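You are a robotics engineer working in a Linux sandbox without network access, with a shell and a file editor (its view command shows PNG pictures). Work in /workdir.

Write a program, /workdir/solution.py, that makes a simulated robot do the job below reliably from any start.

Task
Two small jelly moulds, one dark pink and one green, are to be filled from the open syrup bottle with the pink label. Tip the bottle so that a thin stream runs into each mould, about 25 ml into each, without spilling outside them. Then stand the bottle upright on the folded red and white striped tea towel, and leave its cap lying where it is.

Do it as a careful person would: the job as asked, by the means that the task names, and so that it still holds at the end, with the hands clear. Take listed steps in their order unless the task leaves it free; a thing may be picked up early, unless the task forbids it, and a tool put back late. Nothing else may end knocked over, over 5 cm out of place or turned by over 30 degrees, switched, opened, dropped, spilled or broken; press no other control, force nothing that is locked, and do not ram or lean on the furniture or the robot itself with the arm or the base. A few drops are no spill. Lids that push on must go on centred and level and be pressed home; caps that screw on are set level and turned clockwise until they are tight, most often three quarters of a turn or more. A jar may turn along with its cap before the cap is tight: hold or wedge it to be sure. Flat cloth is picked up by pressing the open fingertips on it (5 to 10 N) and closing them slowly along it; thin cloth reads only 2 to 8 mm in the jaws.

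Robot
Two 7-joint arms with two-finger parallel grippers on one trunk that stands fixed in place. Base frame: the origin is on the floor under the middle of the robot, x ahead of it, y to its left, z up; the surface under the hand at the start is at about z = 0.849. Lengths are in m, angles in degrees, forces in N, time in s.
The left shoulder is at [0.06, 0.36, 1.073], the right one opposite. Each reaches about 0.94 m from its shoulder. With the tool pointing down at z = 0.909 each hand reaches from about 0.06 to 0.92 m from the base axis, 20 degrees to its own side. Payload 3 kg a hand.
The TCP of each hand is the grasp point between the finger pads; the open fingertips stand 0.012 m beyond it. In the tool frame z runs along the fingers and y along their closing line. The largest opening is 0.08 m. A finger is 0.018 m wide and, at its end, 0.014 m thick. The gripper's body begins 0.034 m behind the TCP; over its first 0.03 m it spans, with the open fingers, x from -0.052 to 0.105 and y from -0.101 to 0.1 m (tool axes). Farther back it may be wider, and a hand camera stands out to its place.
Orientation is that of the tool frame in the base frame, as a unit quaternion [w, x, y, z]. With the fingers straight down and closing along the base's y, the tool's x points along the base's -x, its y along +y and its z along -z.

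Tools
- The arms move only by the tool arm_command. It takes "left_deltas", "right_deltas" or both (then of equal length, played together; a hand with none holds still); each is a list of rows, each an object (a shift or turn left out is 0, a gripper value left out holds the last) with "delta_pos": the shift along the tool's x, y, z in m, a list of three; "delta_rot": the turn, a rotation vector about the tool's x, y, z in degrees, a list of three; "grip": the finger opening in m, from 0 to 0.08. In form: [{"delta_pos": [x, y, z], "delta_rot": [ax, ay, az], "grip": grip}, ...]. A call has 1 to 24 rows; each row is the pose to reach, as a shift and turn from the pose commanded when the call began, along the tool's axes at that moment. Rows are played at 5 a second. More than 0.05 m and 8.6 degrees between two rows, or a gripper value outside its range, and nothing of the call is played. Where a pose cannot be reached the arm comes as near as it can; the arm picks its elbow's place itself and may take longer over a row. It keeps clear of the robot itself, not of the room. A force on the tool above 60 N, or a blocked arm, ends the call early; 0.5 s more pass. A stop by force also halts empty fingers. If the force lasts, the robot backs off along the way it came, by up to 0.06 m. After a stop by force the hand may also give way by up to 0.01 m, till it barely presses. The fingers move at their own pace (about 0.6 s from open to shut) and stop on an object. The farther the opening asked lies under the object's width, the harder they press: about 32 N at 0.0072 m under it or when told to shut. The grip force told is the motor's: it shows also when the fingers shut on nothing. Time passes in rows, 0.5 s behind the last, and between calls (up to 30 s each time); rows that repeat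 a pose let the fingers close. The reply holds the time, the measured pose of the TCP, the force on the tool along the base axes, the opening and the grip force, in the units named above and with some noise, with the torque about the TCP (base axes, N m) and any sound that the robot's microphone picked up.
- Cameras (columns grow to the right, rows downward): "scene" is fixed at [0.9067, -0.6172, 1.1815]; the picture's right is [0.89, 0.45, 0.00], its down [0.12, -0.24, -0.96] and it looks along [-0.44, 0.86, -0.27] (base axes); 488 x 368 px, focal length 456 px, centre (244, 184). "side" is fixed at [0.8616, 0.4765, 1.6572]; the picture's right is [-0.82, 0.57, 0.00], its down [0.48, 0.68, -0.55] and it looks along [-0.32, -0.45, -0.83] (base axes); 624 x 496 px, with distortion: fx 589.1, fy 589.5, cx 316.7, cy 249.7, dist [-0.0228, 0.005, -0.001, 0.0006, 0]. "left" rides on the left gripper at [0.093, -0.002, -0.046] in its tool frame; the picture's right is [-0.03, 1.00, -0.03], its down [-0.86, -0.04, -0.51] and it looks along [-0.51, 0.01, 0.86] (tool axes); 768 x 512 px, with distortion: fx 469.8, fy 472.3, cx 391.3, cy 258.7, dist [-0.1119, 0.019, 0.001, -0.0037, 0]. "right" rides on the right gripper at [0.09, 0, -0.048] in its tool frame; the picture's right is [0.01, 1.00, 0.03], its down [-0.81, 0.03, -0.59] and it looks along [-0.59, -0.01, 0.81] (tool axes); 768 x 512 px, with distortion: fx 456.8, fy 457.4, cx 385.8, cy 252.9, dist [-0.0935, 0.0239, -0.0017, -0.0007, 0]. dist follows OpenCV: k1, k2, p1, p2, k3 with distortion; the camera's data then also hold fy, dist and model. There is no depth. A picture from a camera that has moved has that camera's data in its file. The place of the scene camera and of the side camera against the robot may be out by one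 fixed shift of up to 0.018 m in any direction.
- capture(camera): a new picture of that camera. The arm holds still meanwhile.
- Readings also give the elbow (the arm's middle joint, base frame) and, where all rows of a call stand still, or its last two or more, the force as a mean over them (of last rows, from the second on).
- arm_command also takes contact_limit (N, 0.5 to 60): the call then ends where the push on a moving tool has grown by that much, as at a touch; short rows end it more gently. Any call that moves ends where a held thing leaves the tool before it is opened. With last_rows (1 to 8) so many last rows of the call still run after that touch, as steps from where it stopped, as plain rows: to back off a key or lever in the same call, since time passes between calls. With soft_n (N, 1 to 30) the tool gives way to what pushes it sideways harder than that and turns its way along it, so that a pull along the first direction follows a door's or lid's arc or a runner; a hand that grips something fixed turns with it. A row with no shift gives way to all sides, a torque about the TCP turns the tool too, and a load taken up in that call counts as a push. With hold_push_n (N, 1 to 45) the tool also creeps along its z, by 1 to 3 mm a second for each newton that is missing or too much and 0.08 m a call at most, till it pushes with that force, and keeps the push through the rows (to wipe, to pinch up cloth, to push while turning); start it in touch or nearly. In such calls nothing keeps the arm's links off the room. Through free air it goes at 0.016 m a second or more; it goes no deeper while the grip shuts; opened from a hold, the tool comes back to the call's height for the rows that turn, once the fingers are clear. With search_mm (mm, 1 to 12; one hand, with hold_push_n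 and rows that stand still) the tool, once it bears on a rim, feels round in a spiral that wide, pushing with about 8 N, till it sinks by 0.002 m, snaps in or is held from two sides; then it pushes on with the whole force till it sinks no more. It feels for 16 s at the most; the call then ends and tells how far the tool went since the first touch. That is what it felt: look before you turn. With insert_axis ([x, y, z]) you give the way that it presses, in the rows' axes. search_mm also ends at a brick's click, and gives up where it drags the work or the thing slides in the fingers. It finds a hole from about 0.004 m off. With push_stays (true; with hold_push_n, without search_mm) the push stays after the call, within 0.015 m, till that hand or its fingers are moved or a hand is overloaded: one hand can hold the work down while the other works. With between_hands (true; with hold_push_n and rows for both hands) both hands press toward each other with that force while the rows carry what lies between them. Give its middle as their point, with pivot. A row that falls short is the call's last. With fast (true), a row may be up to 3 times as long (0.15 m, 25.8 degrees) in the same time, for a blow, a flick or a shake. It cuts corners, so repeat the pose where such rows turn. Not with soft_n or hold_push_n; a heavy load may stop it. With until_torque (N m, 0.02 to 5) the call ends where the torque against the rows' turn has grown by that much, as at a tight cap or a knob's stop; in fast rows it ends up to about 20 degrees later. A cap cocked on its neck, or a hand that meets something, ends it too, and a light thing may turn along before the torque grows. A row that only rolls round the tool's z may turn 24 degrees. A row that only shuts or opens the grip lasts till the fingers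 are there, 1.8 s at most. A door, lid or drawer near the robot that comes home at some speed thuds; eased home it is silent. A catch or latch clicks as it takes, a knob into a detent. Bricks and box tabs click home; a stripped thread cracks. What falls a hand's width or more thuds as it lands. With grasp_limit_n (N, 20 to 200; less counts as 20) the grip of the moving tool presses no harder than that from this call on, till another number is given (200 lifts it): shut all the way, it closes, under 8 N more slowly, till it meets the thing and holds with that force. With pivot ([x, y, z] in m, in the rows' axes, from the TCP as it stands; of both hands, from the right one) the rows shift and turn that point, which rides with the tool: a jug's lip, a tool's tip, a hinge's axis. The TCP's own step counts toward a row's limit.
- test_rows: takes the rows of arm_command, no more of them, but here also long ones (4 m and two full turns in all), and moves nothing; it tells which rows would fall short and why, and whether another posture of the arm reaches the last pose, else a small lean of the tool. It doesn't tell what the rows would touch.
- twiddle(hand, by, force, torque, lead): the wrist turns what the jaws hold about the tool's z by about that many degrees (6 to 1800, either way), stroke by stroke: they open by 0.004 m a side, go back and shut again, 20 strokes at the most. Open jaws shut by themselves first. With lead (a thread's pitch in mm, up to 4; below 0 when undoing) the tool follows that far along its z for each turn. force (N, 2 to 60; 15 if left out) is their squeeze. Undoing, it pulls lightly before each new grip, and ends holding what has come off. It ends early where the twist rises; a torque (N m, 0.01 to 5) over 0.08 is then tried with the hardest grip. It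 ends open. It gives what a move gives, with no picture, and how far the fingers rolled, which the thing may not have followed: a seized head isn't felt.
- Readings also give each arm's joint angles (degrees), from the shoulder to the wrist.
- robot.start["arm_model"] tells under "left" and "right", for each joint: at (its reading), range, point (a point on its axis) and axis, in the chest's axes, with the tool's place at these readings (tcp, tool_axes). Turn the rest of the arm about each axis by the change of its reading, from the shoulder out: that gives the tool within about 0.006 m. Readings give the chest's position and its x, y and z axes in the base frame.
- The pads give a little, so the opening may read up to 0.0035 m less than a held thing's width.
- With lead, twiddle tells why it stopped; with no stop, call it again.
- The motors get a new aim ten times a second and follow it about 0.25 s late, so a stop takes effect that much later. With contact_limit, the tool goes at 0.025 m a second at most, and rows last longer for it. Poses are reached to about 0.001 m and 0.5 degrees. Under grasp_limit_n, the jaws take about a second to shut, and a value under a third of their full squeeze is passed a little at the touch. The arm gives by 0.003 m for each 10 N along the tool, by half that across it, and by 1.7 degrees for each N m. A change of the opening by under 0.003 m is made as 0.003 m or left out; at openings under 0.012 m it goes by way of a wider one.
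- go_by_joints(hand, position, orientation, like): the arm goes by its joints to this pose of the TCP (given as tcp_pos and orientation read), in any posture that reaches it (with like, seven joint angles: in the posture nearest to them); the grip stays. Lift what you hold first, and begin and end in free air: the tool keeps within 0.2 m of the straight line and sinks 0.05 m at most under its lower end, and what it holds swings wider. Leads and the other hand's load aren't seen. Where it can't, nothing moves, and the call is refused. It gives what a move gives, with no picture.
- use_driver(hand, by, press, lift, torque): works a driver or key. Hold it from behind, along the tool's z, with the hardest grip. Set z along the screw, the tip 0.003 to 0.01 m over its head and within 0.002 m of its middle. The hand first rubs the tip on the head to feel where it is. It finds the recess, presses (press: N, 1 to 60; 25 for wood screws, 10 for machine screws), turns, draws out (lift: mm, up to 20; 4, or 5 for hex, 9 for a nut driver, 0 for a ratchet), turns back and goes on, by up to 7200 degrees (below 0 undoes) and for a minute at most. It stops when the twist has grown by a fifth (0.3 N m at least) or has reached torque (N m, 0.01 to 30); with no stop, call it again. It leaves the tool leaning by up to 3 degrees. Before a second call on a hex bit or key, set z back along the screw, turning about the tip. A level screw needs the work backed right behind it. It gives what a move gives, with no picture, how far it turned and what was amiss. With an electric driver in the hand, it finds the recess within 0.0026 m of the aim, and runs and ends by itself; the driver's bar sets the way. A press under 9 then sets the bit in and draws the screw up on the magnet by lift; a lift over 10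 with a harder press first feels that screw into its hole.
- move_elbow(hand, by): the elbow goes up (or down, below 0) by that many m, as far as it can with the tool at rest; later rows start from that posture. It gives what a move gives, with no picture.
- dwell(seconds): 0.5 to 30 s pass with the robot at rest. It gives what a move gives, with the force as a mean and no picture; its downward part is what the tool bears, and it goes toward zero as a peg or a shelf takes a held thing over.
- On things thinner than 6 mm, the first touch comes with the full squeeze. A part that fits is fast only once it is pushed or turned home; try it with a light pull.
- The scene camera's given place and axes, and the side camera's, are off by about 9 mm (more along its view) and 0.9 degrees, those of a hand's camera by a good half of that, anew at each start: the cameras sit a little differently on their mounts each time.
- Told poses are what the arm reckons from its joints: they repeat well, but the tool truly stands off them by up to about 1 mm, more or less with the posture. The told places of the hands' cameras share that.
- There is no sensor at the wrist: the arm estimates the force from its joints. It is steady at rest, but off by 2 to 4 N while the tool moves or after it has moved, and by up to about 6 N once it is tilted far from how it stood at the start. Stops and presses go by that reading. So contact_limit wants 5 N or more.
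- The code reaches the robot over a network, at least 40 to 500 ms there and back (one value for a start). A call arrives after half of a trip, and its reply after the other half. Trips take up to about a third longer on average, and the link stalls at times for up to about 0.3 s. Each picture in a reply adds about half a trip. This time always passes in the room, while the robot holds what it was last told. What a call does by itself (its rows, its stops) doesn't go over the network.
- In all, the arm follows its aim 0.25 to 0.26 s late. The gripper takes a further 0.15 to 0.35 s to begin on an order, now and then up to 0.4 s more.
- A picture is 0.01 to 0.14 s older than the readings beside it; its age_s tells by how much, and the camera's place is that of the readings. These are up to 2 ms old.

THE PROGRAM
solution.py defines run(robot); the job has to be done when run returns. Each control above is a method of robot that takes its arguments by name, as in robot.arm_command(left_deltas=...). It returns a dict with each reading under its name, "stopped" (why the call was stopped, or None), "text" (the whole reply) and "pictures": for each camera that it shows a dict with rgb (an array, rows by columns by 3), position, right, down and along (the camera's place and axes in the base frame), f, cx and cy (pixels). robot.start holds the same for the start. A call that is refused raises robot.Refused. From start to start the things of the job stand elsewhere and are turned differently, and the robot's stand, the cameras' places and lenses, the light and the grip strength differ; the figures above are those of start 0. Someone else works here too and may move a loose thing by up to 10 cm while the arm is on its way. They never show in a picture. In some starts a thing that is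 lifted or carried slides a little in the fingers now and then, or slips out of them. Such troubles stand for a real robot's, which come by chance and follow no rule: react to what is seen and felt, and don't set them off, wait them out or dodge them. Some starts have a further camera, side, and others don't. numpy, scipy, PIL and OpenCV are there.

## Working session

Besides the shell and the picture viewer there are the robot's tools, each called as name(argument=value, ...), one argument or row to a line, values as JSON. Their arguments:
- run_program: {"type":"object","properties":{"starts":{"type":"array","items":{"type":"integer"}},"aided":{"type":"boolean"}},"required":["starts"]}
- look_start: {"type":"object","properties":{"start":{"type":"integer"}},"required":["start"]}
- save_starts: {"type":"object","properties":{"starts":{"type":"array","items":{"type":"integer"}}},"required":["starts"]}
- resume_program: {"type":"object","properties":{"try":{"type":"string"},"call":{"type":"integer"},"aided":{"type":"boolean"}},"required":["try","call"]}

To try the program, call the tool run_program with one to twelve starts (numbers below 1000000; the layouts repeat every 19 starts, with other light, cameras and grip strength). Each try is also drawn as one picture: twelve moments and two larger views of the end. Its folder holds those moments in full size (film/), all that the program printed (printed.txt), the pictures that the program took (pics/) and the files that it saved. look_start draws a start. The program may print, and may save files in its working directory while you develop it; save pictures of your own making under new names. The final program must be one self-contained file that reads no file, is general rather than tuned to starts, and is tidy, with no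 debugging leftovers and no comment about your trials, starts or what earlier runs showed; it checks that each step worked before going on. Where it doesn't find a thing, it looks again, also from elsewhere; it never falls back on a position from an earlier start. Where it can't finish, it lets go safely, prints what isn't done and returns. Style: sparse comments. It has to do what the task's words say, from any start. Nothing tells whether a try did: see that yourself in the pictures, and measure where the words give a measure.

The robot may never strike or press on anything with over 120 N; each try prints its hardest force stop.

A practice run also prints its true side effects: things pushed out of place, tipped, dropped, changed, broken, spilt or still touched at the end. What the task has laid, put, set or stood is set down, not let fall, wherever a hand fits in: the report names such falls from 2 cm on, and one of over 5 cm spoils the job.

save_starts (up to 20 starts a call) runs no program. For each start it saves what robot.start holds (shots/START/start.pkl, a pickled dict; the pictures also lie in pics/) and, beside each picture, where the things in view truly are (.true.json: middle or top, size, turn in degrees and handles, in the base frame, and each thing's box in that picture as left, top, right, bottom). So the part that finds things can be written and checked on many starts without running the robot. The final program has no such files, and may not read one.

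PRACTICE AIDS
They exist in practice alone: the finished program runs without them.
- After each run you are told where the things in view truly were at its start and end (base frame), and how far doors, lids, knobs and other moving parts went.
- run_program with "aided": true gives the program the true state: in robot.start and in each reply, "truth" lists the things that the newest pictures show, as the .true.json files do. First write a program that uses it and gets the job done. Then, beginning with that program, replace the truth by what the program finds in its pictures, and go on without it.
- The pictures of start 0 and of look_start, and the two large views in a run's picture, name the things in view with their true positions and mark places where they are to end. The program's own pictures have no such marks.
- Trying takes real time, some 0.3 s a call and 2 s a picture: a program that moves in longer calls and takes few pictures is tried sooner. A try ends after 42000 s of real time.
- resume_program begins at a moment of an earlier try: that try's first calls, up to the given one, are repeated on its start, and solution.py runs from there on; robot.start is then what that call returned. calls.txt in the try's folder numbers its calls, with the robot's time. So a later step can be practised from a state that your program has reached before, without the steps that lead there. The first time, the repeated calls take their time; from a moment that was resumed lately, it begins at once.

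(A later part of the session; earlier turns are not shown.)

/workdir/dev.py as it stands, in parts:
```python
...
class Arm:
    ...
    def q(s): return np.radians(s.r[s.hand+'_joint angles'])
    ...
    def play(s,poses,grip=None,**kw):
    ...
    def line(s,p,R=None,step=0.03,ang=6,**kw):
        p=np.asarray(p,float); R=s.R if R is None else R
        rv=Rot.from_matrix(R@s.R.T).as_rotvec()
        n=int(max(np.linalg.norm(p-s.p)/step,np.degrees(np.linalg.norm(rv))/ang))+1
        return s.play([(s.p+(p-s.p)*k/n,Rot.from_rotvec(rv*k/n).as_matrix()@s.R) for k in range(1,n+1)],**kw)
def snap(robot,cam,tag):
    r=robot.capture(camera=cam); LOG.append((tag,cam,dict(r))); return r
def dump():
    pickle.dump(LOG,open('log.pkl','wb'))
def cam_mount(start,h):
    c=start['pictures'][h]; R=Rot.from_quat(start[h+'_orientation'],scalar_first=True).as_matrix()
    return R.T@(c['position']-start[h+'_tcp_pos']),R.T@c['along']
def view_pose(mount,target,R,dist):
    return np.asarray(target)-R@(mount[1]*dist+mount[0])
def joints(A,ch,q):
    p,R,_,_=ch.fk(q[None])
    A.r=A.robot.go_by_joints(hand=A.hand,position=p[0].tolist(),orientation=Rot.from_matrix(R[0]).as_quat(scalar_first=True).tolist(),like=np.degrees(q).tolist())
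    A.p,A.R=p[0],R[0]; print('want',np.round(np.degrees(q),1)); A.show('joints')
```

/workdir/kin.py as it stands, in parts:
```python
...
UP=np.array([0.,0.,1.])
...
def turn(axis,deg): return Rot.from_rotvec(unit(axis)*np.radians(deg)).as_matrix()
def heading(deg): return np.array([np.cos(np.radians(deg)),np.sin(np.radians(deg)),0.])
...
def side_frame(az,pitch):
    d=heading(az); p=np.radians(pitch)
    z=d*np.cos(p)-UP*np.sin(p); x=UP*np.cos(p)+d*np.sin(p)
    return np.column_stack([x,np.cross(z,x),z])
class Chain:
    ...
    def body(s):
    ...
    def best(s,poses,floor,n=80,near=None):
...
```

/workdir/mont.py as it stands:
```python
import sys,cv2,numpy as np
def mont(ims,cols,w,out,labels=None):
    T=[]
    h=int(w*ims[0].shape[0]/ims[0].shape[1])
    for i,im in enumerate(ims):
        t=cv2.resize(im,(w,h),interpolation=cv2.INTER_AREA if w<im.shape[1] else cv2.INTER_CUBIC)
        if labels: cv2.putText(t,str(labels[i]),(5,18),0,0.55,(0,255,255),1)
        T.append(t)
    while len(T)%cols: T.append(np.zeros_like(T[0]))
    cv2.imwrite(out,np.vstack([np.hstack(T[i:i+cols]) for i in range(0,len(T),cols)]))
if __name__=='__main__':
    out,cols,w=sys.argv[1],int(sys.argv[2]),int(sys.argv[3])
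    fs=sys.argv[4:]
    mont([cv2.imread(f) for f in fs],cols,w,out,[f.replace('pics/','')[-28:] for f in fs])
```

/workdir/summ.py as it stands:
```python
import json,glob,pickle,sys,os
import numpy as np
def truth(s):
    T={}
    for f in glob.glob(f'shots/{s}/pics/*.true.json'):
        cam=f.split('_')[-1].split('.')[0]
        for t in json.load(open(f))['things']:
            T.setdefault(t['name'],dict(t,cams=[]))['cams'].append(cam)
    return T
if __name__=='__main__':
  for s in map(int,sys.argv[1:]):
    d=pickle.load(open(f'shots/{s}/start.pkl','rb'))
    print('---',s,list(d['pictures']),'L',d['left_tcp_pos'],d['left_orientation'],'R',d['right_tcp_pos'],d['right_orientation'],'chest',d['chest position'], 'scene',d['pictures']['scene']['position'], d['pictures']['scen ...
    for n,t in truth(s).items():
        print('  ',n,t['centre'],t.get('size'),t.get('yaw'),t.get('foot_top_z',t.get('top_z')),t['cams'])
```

```bash
cd /workdir; head -24 runs/003_start5/printed.txt | grep -v "^left_\|^clock" | cut -c1-220; cat > vl.py <<'E'
import pickle,sys,numpy as np
from mont import mont
L=pickle.load(open(sys.argv[1]+'/log.pkl','rb'))
def sel(cam,box,out,cols,w,idx=None,g=0.7):
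    S=[(t,r['pictures'][cam]['rgb'][box[1]:box[3],box[0]:box[2],::-1]) for t,c,r in L if c==cam]
    if idx: S=[S[i] for i in idx]
    mont([np.uint8(255*(s[1]/255)**g) for s in S],cols,w,out,[s[0] for s in S])
exec(sys.argv[2])
E
python3 vl.py runs/003_start5 "sel('right',(200,80,600,380),'v/a.png',4,400,[1,3,4,5,6,7,8,9,10,11,13,14]);sel('left',(0,0,768,512),'v/b.png',3,600,[1,4,6,8,9,10,11,13,14])"
```

```text
grip 11.7 None [0.6668 0.3031 0.9738] err [ 0.3  0.2 -0.2] [-0.   -0.   -0.09] F [1.5, -1.3, -1.2] [-0.12, -0.12, 0.12] 0.0546 53.1 [-6.0, 23.4, -6.5, 124.7, 106.6, 82.6, 31.4]
[np.float64(45.43694098797296), np.float64(0.1260177960520379), np.float64(4.454345318708971e-16)]
[np.float64(48.00777336664288), np.float64(0.12601779605203856), np.float64(6.5485937046008495e-16)]
want [ 20.9   8.4   1.9 126.  100.7  42.5  50.7]
joints 17.0 None [ 0.6046 -0.0521  1.0254] err [ 0.1  0.  -0.1] [0.24 0.31 0.04] F [-0.2, -1.9, 3.5] [-0.18, 0.1, 0.15] 0.08 0.1 [15.4, 8.5, 7.5, 125.9, 100.3, 42.1, 50.8]
[np.float64(33.894778926556285), np.float64(0.01588756712338313), np.float64(1.2741879045886733e-05)]
want [ 12.2  14.7  -2.4 122.1 113.   70.5  39.4]
joints 18.2 None [0.659  0.1008 1.0657] err [-0.  -0.6 -0.3] [-0.    0.   -0.31] F [-0.2, -0.4, -3.8] [-0.23, 0.05, 0.34] 0.0546 53.6 [11.2, 14.8, -1.4, 122.0, 112.8, 70.4, 39.2]
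60 22.9 None [0.6762 0.1652 0.9589] err [0.2 0.6 0.4] [-0.04 -0.    0.07] F [0.6, -0.4, -1.9] [-0.2, 0.12, 0.27] 0.0546 53.1 [21.1, 17.3, -3.7, 120.0, 84.1, 23.5, 27.6]
t70 24.6 None [0.6768 0.1682 0.9439] err [-0.3 -0.3 -0.1] [-0.18 -0.02 -0.03] F [2.0, -1.5, -1.2] [0.15, 0.22, 0.18] 0.0546 53.1 [24.1, 19.2, -3.9, 120.1, 79.5, 14.5, 28.0]
    [(26.5, -1.2, []), (28.1, -1.18, []), (29.7, -1.19, [])]
t76 31.4 None [0.6776 0.1695 0.9346] err [ 0.2 -0.3  0.2] [-0.14 -0.07 -0.08] F [0.8, -0.4, -2.1] [0.04, 0.07, 0.28] 0.0546 54.0 [26.3, 20.8, -4.3, 120.1, 76.0, 8.7, 29.1]
    [(33.3, -2.22, []), (34.9, -2.22, []), (36.5, -2.21, [])]
t79 38.1 None [0.6774 0.1699 0.9292] err [-0.1 -0.1 -0.1] [-0.3   0.01 -0.02] F [1.4, -0.9, -1.4] [0.01, 0.22, 0.23] 0.0546 53.3 [27.6, 21.7, -4.9, 120.2, 73.8, 6.2, 30.3]
    [(40.0, -1.37, []), (41.6, -1.37, []), (43.2, -1.36, [])]
```

View /workdir/v/a.png

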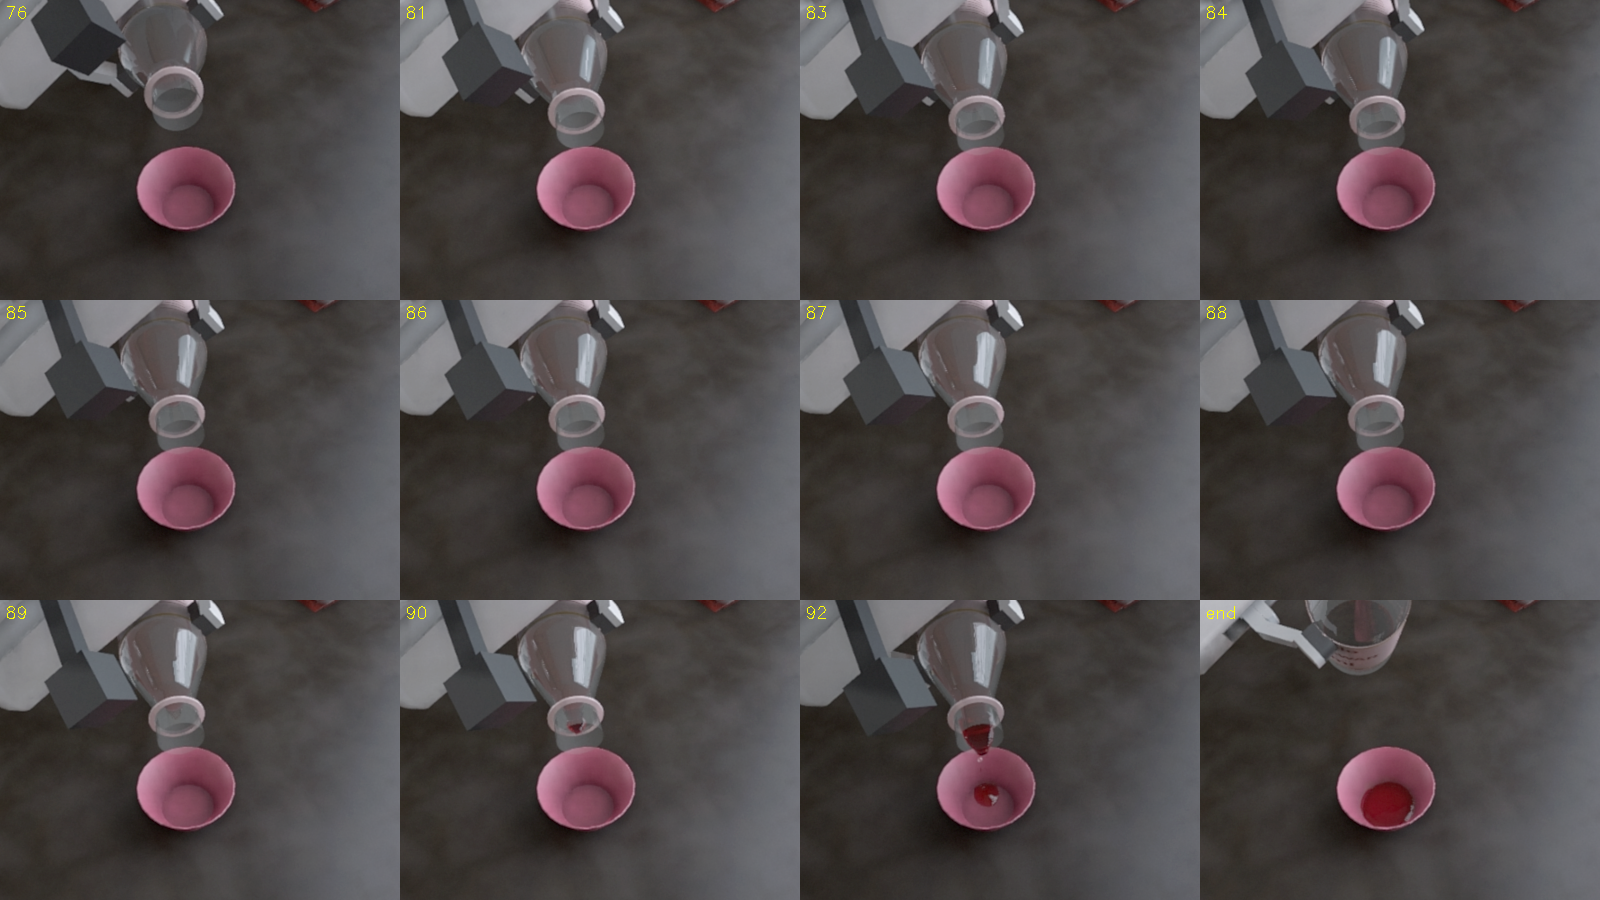

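View /workdir/v/b.png

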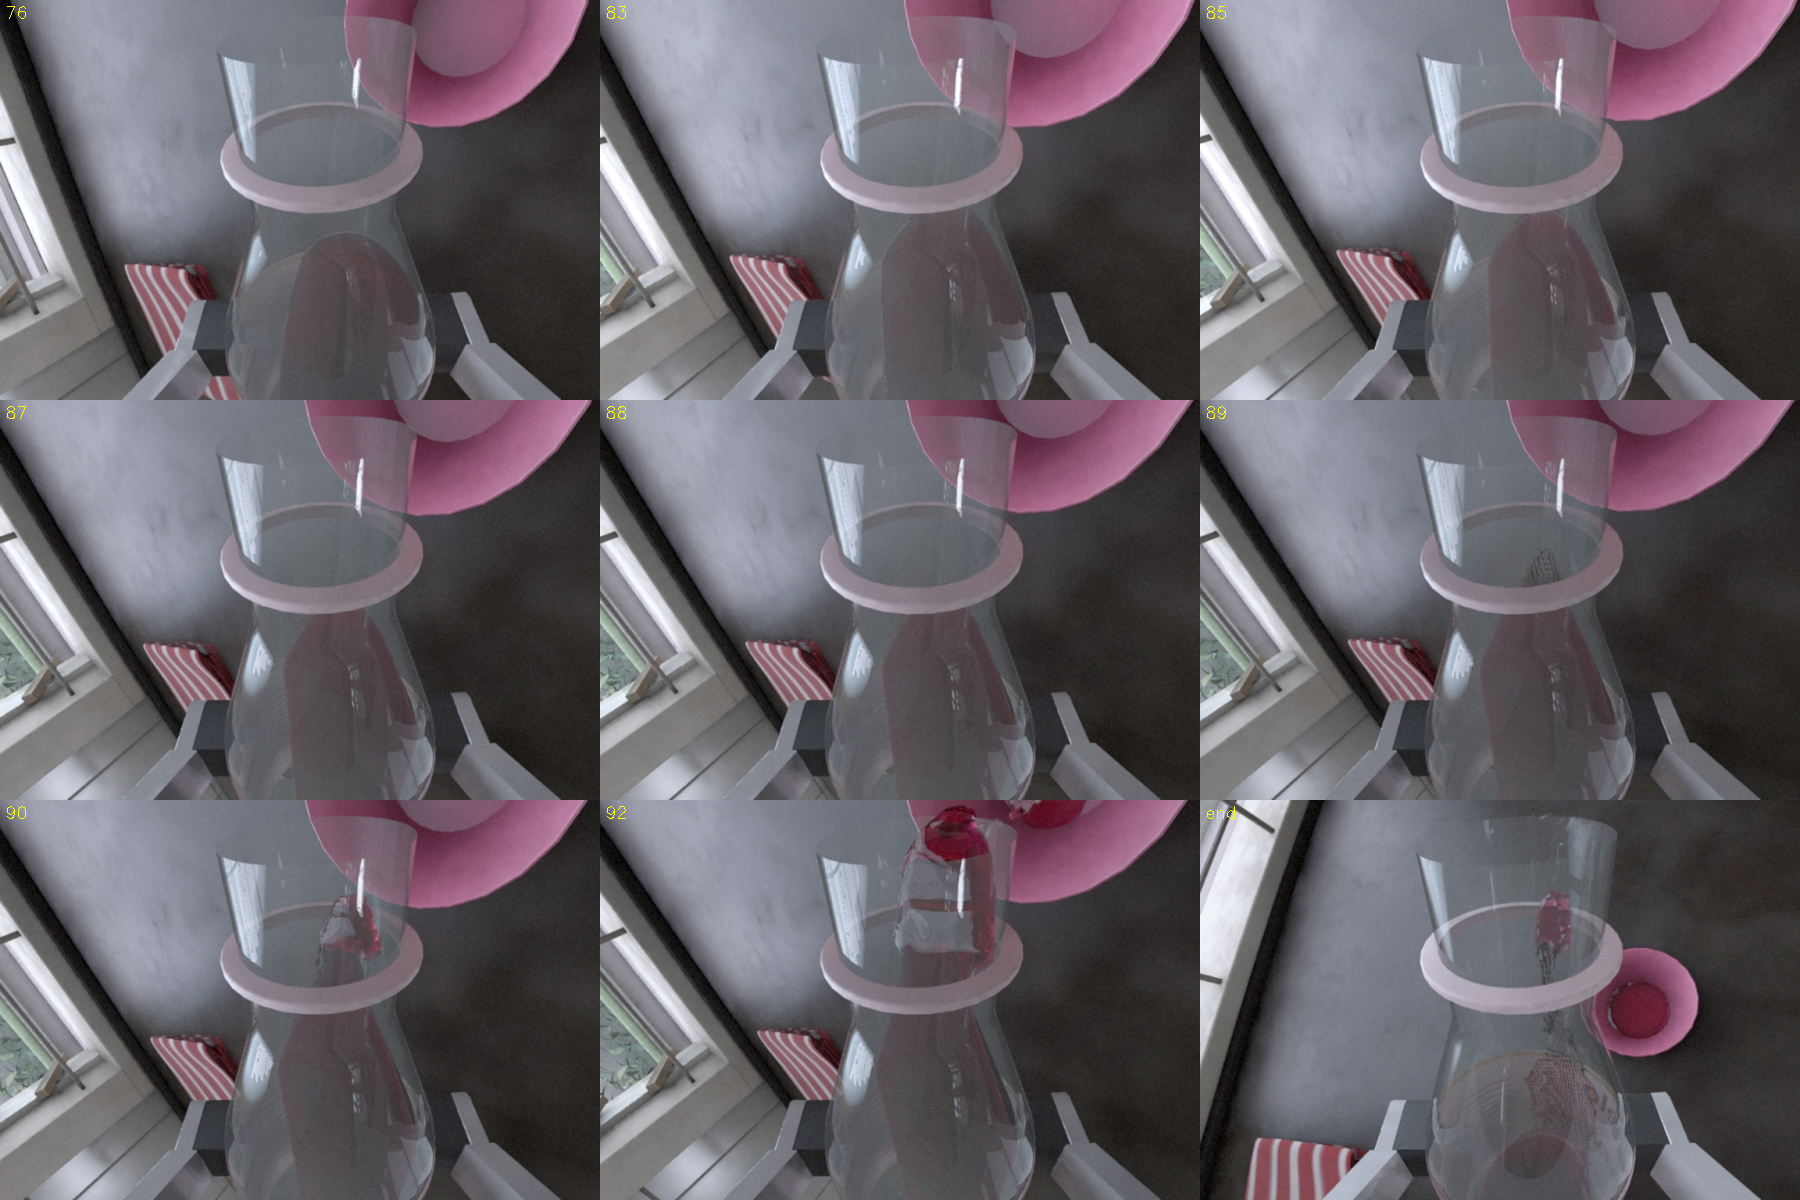

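```bash
cd /workdir; tail -12 runs/003_start5/calls.txt; cat > e3.py <<'E'
def run(robot):
    L=Arm(robot,'left')
    m=np.array([0.655,0.084,0.896]);H=0.188;GH=0.105
    try:
        az=-70;beta=-35
        R=side_frame(az,0); dr=heading(az+beta); lip=R.T@(UP*(H-GH)+dr*0.012+heading(az)*0.001)
        def pose(t):
            Rt=turn(np.cross(UP,dr),t)@R
            h=max(H*np.cos(np.radians(t))+0.016*np.sin(np.radians(t))-0.015,0.025)
            return m+UP*h-dr*0.005-Rt@lip,Rt
        last=92
        for t in [92,94,96,98]:
            L.play([pose(x) for x in np.linspace(last,t,3)[1:]]); last=t
            f=[]
            for i in range(12):
                L.r=robot.dwell(seconds=0.7); f.append((L.r['clock'],L.r['left_mean force'][2]))
                if i in (0,3,11): snap(robot,'right',f'{t} {i}');snap(robot,'left',f'{t} {i}')
            print(t,f)
        L.play([pose(t) for t in range(95,39,-5)])
        snap(robot,'right','end');snap(robot,'left','end')
    finally: dump()
E
cat kin.py dev.py e3.py > solution.py
```

```text
84 107.7 s dwell
85 109.3 s dwell
86 110.9 s dwell
87 112.6 s arm_command
88 112.7 s capture
89 112.8 s capture
90 114.5 s dwell
91 116.1 s dwell
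92 117.7 s dwell
93 120.5 s arm_command
94 120.6 s capture
95 120.8 s capture
```

resume_program(
  try="runs/003_start5",
  call=90,
  aided=true,
)

```text
start 5: the program ran to its end; ended at 189 s after 79 calls; force stops 0; side effects: rose syrup bottle tipped; rose syrup bottle is still touched; picture: runs/004_start5/film.png
truly, at the start (base frame, m): table rose syrup bottle middle [0.667, 0.302, 0.963], turned -68.0 degrees; pink jelly mould middle [0.655, 0.084, 0.882], turned 67.0 degrees; green jelly mould middle [0.589, -0.097, 0.882], turned -18.0 degrees; folded tea towel middle [0.901, 0.312, 0.877]; lid middle [0.778, 0.502, 0.877], turned 167.0 degrees
truly, at the end (base frame, m): table rose syrup bottle middle [0.675, 0.157, 0.971], turned -72.0 degrees; pink jelly mould middle [0.655, 0.084, 0.882], turned 67.0 degrees; green jelly mould middle [0.589, -0.097, 0.882], turned -18.0 degrees; folded tea towel middle [0.901, 0.312, 0.877]; lid middle [0.778, 0.502, 0.877], turned 167.0 degrees
92 [(116.8, -1.48), (118.5, -1.48), (119.8, -1.48), (121.1, -1.49), (122.7, -1.47), (124.0, -1.46), (125.3, -1.44), (126.6, -1.44), (127.9, -1.41), (129.2, -1.42), (130.5, -1.42), (131.8, -1.41)]
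94 [(134.5, 1.11), (136.1, 1.14), (137.4, 1.18), (138.7, 1.18), (140.3, 1.19), (141.6, 1.21), (142.9, 1.27), (144.2, 1.31), (145.7, 1.31), (147.0, 1.33), (148.3, 1.37), (149.6, 1.38)]
96 [(152.2, 0.96), (154.0, 1.03), (155.3, 1.08), (156.6, 1.08), (158.3, 1.07), (159.6, 1.08), (160.9, 1.08), (162.2, 1.09), (163.5, 1.12), (164.8, 1.11), (166.1, 1.11), (167.4, 1.11)]
98 [(170.1, -1.22), (171.8, -1.21), (173.1, -1.2), (174.4, -1.2), (176.0, -1.21), (177.3, -1.2), (178.6, -1.23), (179.9, -1.22), (181.2, -1.22), (182.5, -1.23), (183.8, -1.22), (185.1, -1.24)]
```

```bash
cd /workdir; python3 vl.py runs/004_start5 "sel('right',(300,150,480,330),'v/a.png',7,260);sel('left',(256,0,768,256),'v/b.png',4,400,[0,2,3,4,5,6,8,11])"
```

```text
(no output)
```

View /workdir/v/a.png

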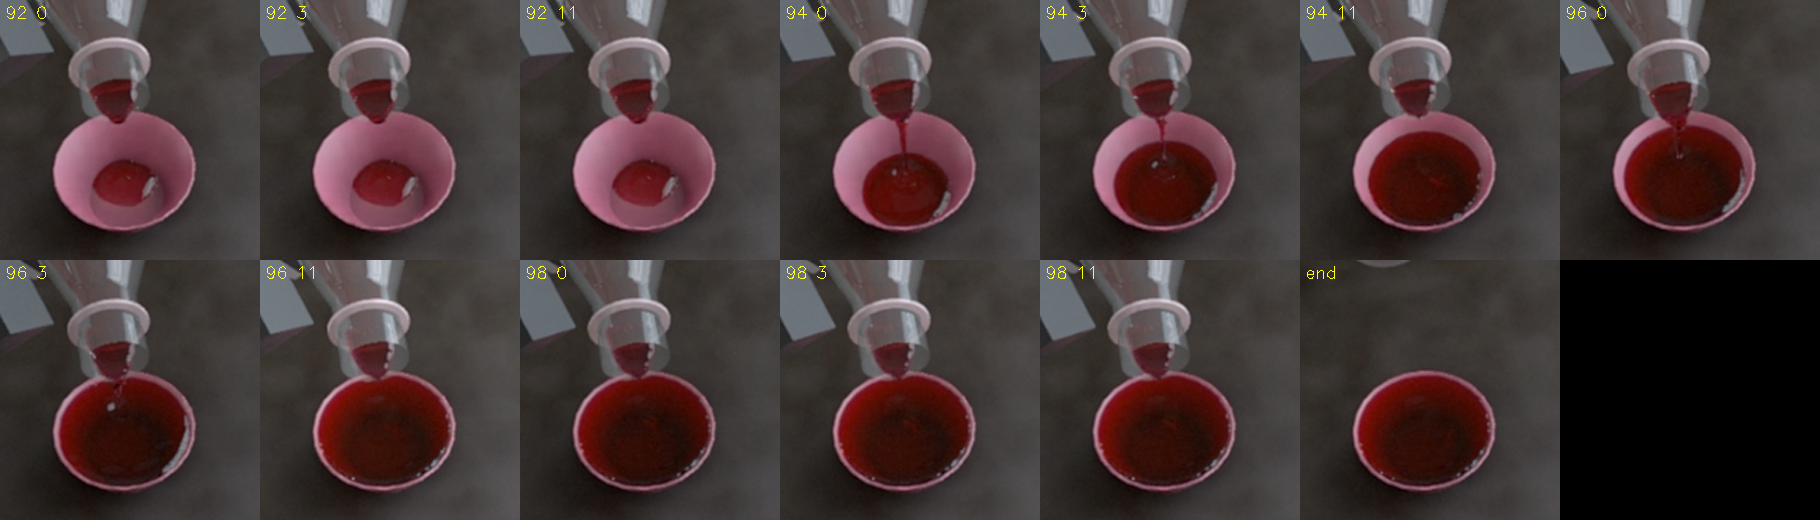

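View /workdir/v/b.png

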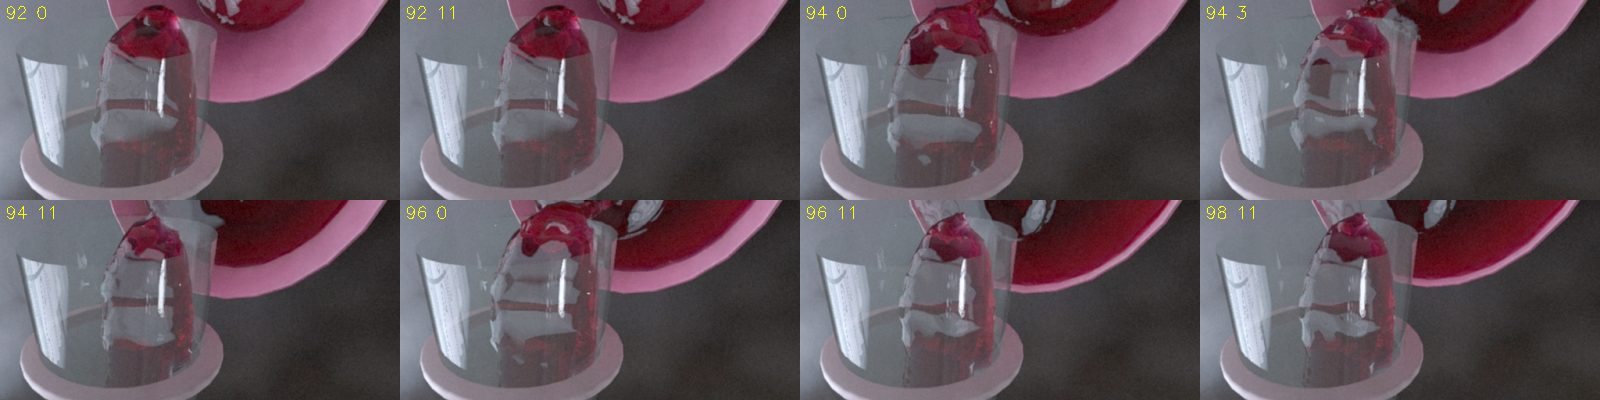

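```bash
cd /workdir
cat > cam.py <<'E'
import numpy as np, cv2
class View:
    def __init__(s,pic,name=''):
        s.name=name; s.rgb=pic['rgb']; s.pos=np.array(pic['position'],float)
        u,_,vt=np.linalg.svd(np.array([pic['right'],pic['down'],pic['along']],float)); s.R=u@vt
        s.f=np.array([pic['f'],pic.get('fy',pic['f'])]); s.c=np.array([pic['cx'],pic['cy']]); s.dist=np.array(pic.get('dist',np.zeros(5)),float)
    def px(s,P):
        c=(np.asarray(P)-s.pos)@s.R.T; z=np.maximum(c[...,2],1e-3); x=c[...,0]/z;y=c[...,1]/z
        k1,k2,p1,p2,k3=s.dist; r=np.minimum(x*x+y*y,2.5); g=1+r*(k1+r*(k2+r*k3))
        return np.stack([x*g+2*p1*x*y+p2*(r+2*x*x),y*g+p1*(r+2*y*y)+2*p2*x*y],-1)*s.f+s.c
E
cat > t4.py <<'E'
from cam import *
import pickle
from summ import truth
from mont import mont
ims=[]
for s in range(19):
    d=pickle.load(open(f'shots/{s}/start.pkl','rb')); T=truth(s); z=T['pink jelly mould']['foot_top_z'][0]
    X,Y=np.meshgrid(np.arange(1.4,-0.1,-0.005),np.arange(1.1,-1.1,-0.005),indexing='ij')
    P=np.stack([X,Y,0*X+z],-1); out=np.zeros(X.shape+(3,),np.uint8)
    for c in ('scene','side','right','left'):
        v=View(d['pictures'][c]); u=v.px(P).astype(np.float32)
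        ok=(u[...,0]>0)&(u[...,1]>0)&(u[...,0]<v.rgb.shape[1]-1)&(u[...,1]<v.rgb.shape[0]-1)
        out[ok]=cv2.remap(v.rgb,u,None,1)[ok]
    out=np.uint8(255*(out[:,:,::-1]/255)**0.6).copy()
    cv2.circle(out,(220,280),200,(0,255,255),1)
    for y in (148,292): cv2.circle(out,(y,268),3,(0,0,255),-1)
    ims.append(out)
    print(s,[ (c,p.get('model'),np.round(p['dist'][:2],2).tolist() if 'dist' in p else None) for c,p in d['pictures'].items()]) if s<6 else 0
mont(ims,4,440,'v/a.png',list(range(19)))
E
python3 t4.py; grep -ho '"model": "[a-z]*"' shots/*/pics/*.json | sort | uniq -c
```

```text
0 [('scene', None, None), ('right', 'radial', [-0.09, 0.02]), ('left', 'radial', [-0.11, 0.02]), ('side', 'radial', [-0.02, 0.0])]
1 [('scene', None, None), ('right', 'radial', [-0.07, 0.02]), ('left', 'radial', [-0.09, 0.03]), ('side', 'radial', [0.02, 0.0])]
2 [('scene', None, None), ('right', 'radial', [-0.08, 0.03]), ('left', 'radial', [-0.11, 0.03]), ('side', 'radial', [0.01, 0.01])]
3 [('scene', None, None), ('right', 'radial', [-0.1, 0.01]), ('left', 'radial', [-0.12, 0.04]), ('side', 'radial', [-0.04, 0.02])]
4 [('scene', None, None), ('right', 'radial', [-0.11, 0.03]), ('left', 'radial', [-0.05, -0.0]), ('side', 'radial', [-0.01, 0.01])]
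5 [('scene', None, None), ('right', 'radial', [-0.11, 0.02]), ('left', 'radial', [-0.07, 0.02]), ('side', 'radial', [0.0, 0.0])]
     60 "model": "radial"
```

View /workdir/v/a.png

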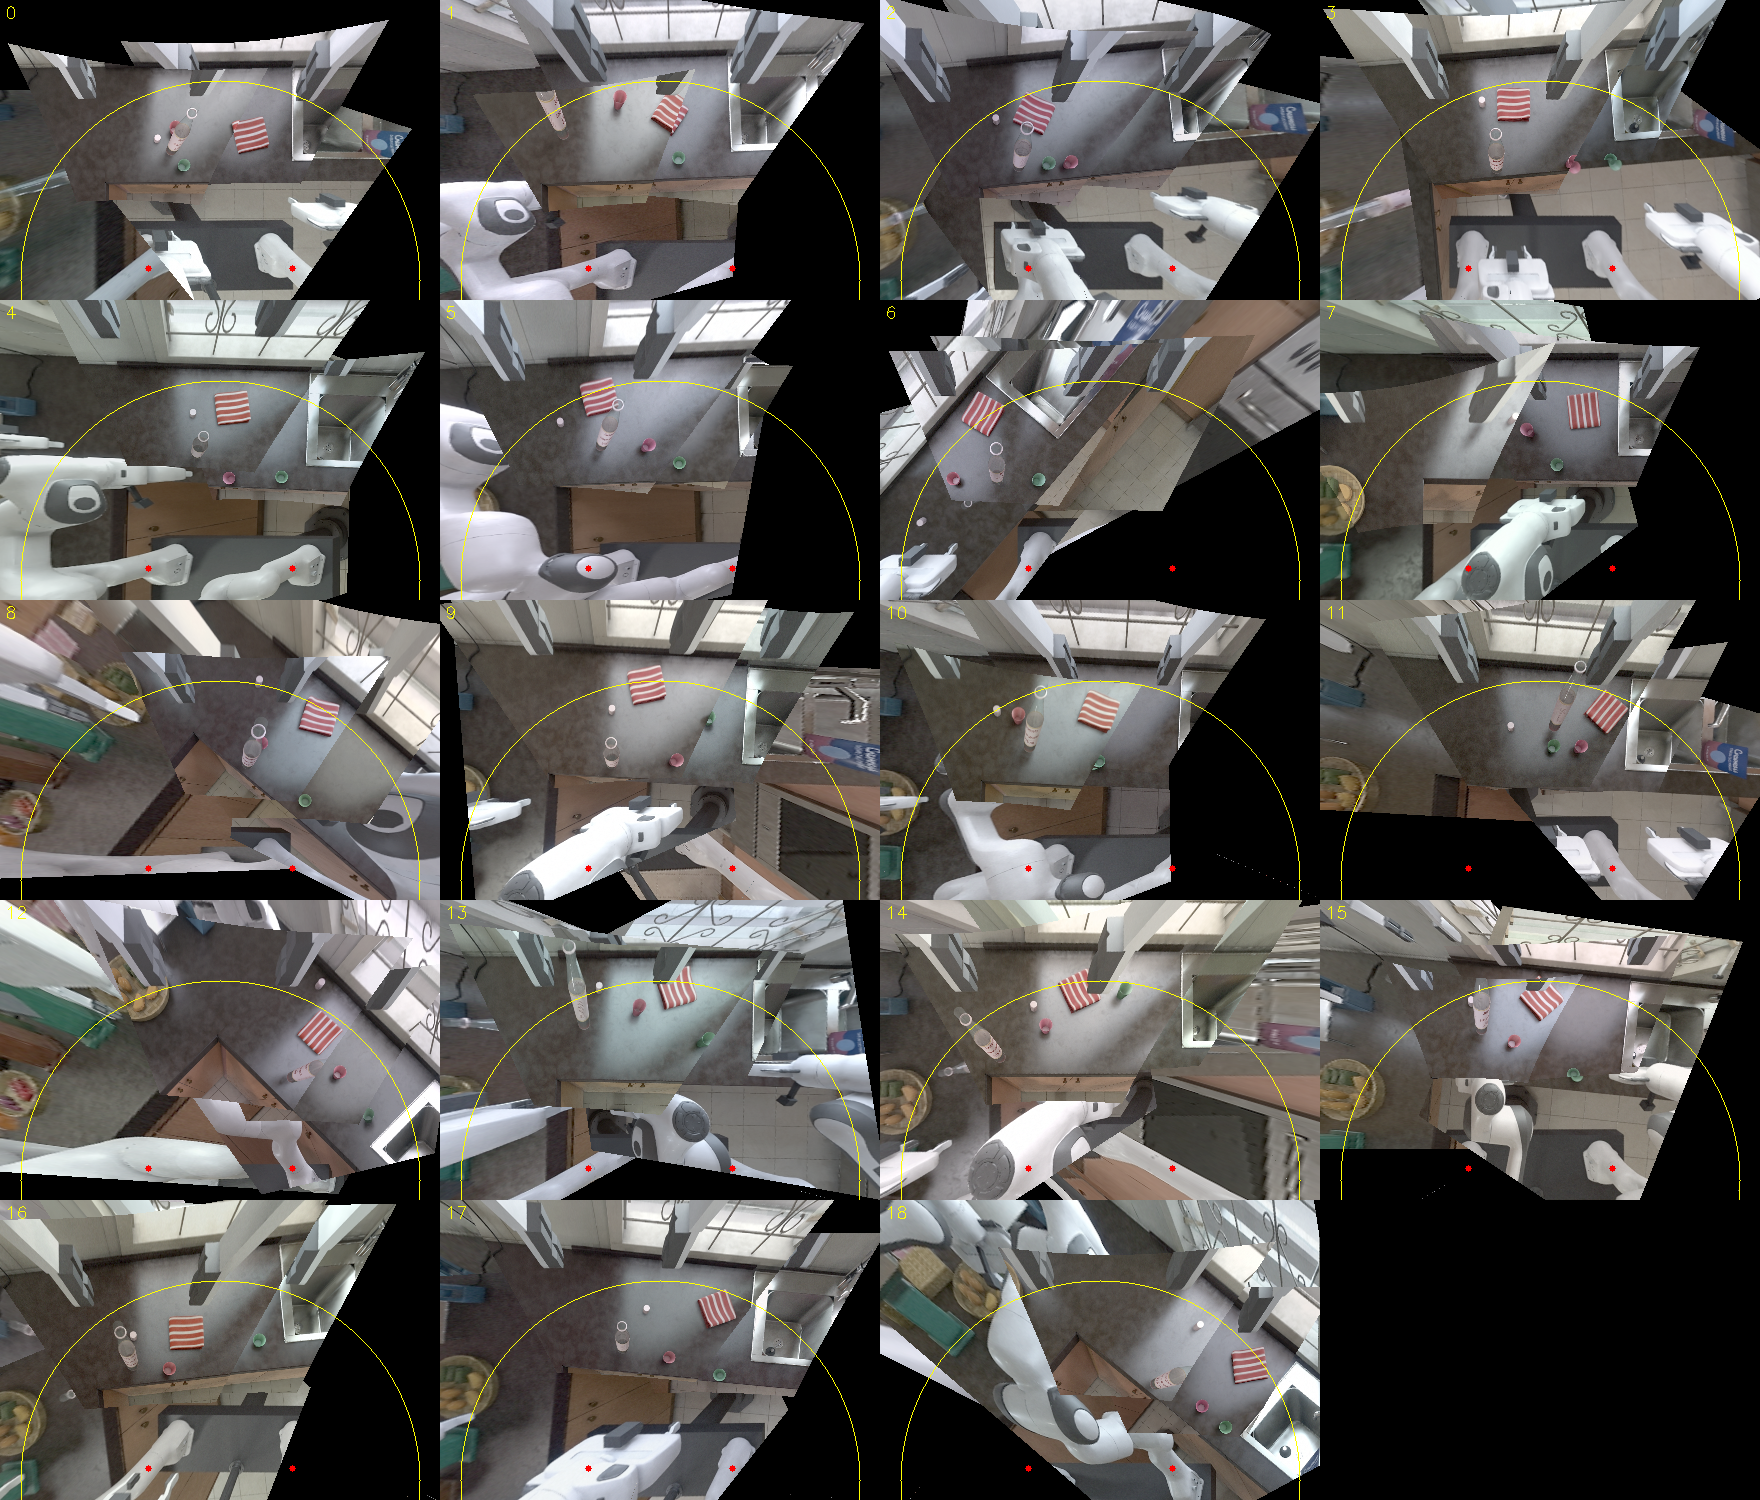

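```bash
cd /workdir; cat > e4.py <<'E'
def run(robot):
    st=robot.start
    T={t['name']:t for t in st['truth']}
    L=Arm(robot,'left');Rr=Arm(robot,'right'); cl=Chain(st,'left');cl.body(); cr=Chain(st,'right');cr.body()
    b=np.array(T['table rose syrup bottle']['centre']); z0,z1=T['table rose syrup bottle']['foot_top_z']
    m=np.array(T['pink jelly mould']['centre']); g=np.array(T['green jelly mould']['centre'])
    fr=lambda az,p: side_frame(az+180,180-p)
    try:
        t0=time.time()
        Q,*a=cr.best([(np.array([0.33,-0.52,1.32]),fr(-30,90))],z0,near=Rr.q()); joints(Rr,cr,Q[0])
        L.line(L.p+UP*0.08)
        mt=cam_mount(st,'left')
        for tgt,az,p,d in [(b,-5,52,0.24),(b+UP*0.03,-60,80,0.25),(b+UP*0.09,-10,125,0.16),(m,-25,125,0.13),(m,-25,95,0.14),(m,-25,62,0.17),(m,50,100,0.14),(g,-40,125,0.13),(g,-40,65,0.17)]:
            R=fr(az,p); P=view_pose(mt,tgt,R,d); hi=P.copy(); hi[2]=max(1.2,P[2])
            Q,*a=cl.best([(hi,R),((hi+P)/2,R),(P,R)],z0,near=L.q()); print(a)
            if a[1]<0.01 or a[2]>1e-3: continue
            joints(L,cl,Q[0]); L.line(P,R); L.play([(P,R)]); snap(robot,'left',f'{az} {p}'); L.line(hi,R,step=0.045)
        print(time.time()-t0)
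    finally: dump()
E
cat kin.py dev.py e4.py > solution.py
```

```text
(no output)
```

run_program(
  starts=[5],
  aided=true,
)

```text
start 5: the program crashed; ended at 16 s after 12 calls; force stops 0; side effects: none; picture: runs/005_start5/film.png
truly, at the start (base frame, m): table rose syrup bottle middle [0.667, 0.302, 0.963], turned -68.0 degrees; pink jelly mould middle [0.655, 0.084, 0.882], turned 67.0 degrees; green jelly mould middle [0.589, -0.097, 0.882], turned -18.0 degrees; folded tea towel middle [0.901, 0.312, 0.877]; lid middle [0.778, 0.502, 0.877], turned 167.0 degrees
truly, at the end (base frame, m): table rose syrup bottle middle [0.667, 0.302, 0.963], turned -68.0 degrees; pink jelly mould middle [0.655, 0.084, 0.882], turned 67.0 degrees; green jelly mould middle [0.589, -0.097, 0.882], turned -18.0 degrees; folded tea towel middle [0.901, 0.312, 0.877]; lid middle [0.778, 0.502, 0.877], turned 167.0 degrees
want [-11.4 -40.1 -11.  117.4  -7.2 102.1   8.6]
joints 2.9 None [ 0.3308 -0.5194  1.3202] err [0.8 0.6 0.2] [ 0.14  0.08 -0.27] F [-0.5, 0.3, -0.3] [-0.1, -0.04, 0.0] 0.08 0.0 [-11.6, -39.9, -10.8, 117.3, -7.0, 102.0, 8.8]
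[np.float64(21.297656692031925), np.float64(0.12563710208105916), np.float64(1.866407860791768e-09)]
want [-49.5 -48.7  43.6 142.3  55.9  47.3 -40.5]
joints 6.3 None [0.5331 0.3326 1.2002] err [-0.1 -0.5  0.2] [-0.09  0.05 -0.  ] F [-0.9, -0.5, 0.4] [0.04, -0.08, 0.26] 0.08 0.1 [-46.2, -46.7, 41.7, 142.8, 52.9, 45.0, -38.6]
[np.float64(64.2046175724795), np.float64(0.13369999999999993), np.float64(1.592008993710406e-12)]
want [-21.9   0.2  15.9 100.5   9.4  75.4 -68.1]
joints 12.8 None [0.6379 0.3915 1.2007] err [-0.3 -0.4  0.7] [0.08 0.02 0.13] F [1.3, 0.7, -2.4] [-0.15, 0.12, 0.09] 0.08 0.0 [-25.6, 0.1, 19.6, 100.6, 9.4, 75.3, -67.9]
Traceback (most recent call last):
  File "solution.py", line 133, in run
    Q,*a=cl.best([(hi,R),((hi+P)/2,R),(P,R)],z0,near=L.q()); print(a)
    ^^^^
TypeError: cannot unpack non-iterable NoneType object
```

```bash
cd /workdir; python3 vl.py runs/005_start5 "sel('left',(128,0,640,512),'v/a.png',5,380)"
```

```text
(no output)
```

View /workdir/v/a.png

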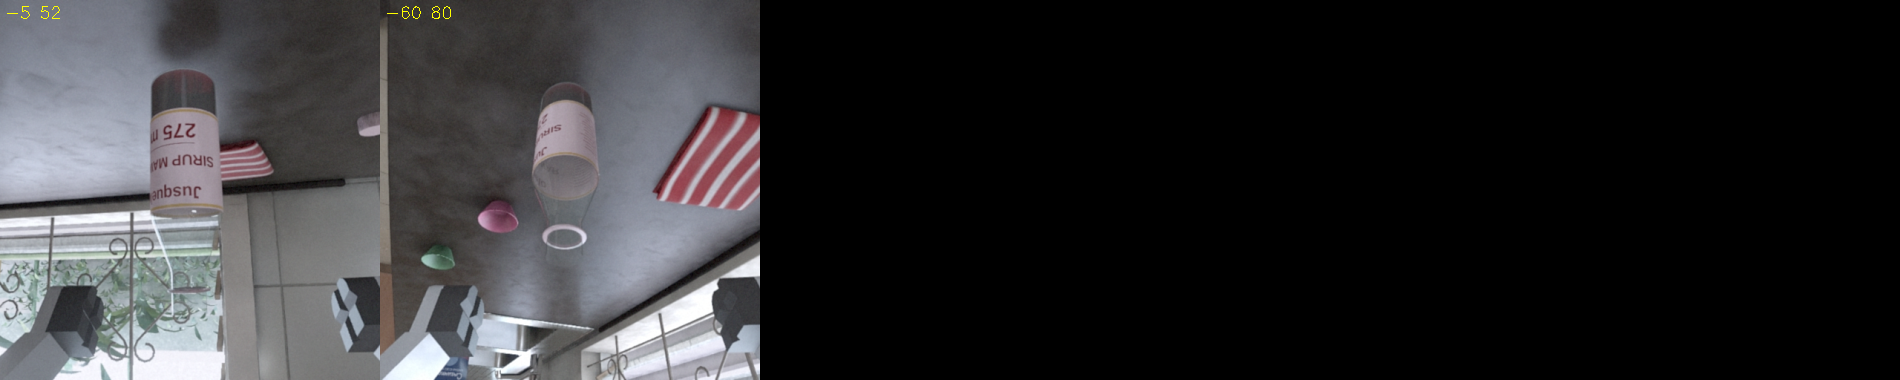

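```bash
cd /workdir; python3 - <<'E'
s=open('e4.py').read()
s=s.replace("(b,-5,52,0.24),(b+UP*0.03,-60,80,0.25),(b+UP*0.09,-10,125,0.16),(m,-25,125,0.13)","(b+UP*0.05,70,70,0.19),(b+UP*0.09,40,105,0.16),(m,-25,118,0.13)").replace("(g,-40,125,0.13)","(g,-40,112,0.13)")
s=s.replace("Q,*a=cl.best([(hi,R),((hi+P)/2,R),(P,R)],z0,near=L.q()); print(a)","Q,*a=cl.best([(hi,R),((hi+P)/2,R),(P,R)],z0,near=L.q()) or (0,0,0,1); print(a)").replace("max(1.2,P[2])","max(1.2 if tgt[1]>0.2 else 1.13,P[2])")
open('e4.py','w').write(s)
E
cat kin.py dev.py e4.py > solution.py; sed -i "s/; print('want',np.round(np.degrees(q),1)); A.show('joints')//" solution.py
```

```text
(no output)
```

run_program(
  starts=[5],
  aided=true,
)

```text
start 5: the program ran to its end; ended at 43 s after 32 calls; force stops 0; side effects: none; picture: runs/006_start5/film.png
truly, at the start (base frame, m): table rose syrup bottle middle [0.667, 0.302, 0.963], turned -68.0 degrees; pink jelly mould middle [0.655, 0.084, 0.882], turned 67.0 degrees; green jelly mould middle [0.589, -0.097, 0.882], turned -18.0 degrees; folded tea towel middle [0.901, 0.312, 0.877]; lid middle [0.778, 0.502, 0.877], turned 167.0 degrees
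truly, at the end (base frame, m): table rose syrup bottle middle [0.667, 0.302, 0.963], turned -68.0 degrees; pink jelly mould middle [0.655, 0.084, 0.882], turned 67.0 degrees; green jelly mould middle [0.589, -0.097, 0.882], turned -18.0 degrees; folded tea towel middle [0.901, 0.312, 0.877]
[np.float64(23.338873992187985), np.float64(0.13369999999999993), np.float64(1.493089348048616e-05)]
[np.float64(68.5759559584053), np.float64(0.1336999999999997), np.float64(1.5341525366009507e-05)]
[0, 0, 1]
[np.float64(69.12855209963041), np.float64(0.06188187851575733), np.float64(1.4073115120048648e-06)]
[np.float64(38.86817214963031), np.float64(0.06032514103083364), np.float64(5.805999315464733e-10)]
[np.float64(49.6745968722117), np.float64(0.06100343283845722), np.float64(8.958347305567653e-07)]
[0, 0, 1]
[np.float64(47.30436958690678), np.float64(0.06937061486103469), np.float64(1.2315674697694518e-11)]
72.6922390460968
```

```bash
cd /workdir; python3 vl.py runs/006_start5 "sel('left',(128,0,640,512),'v/a.png',4,400)"
```

```text
(no output)
```

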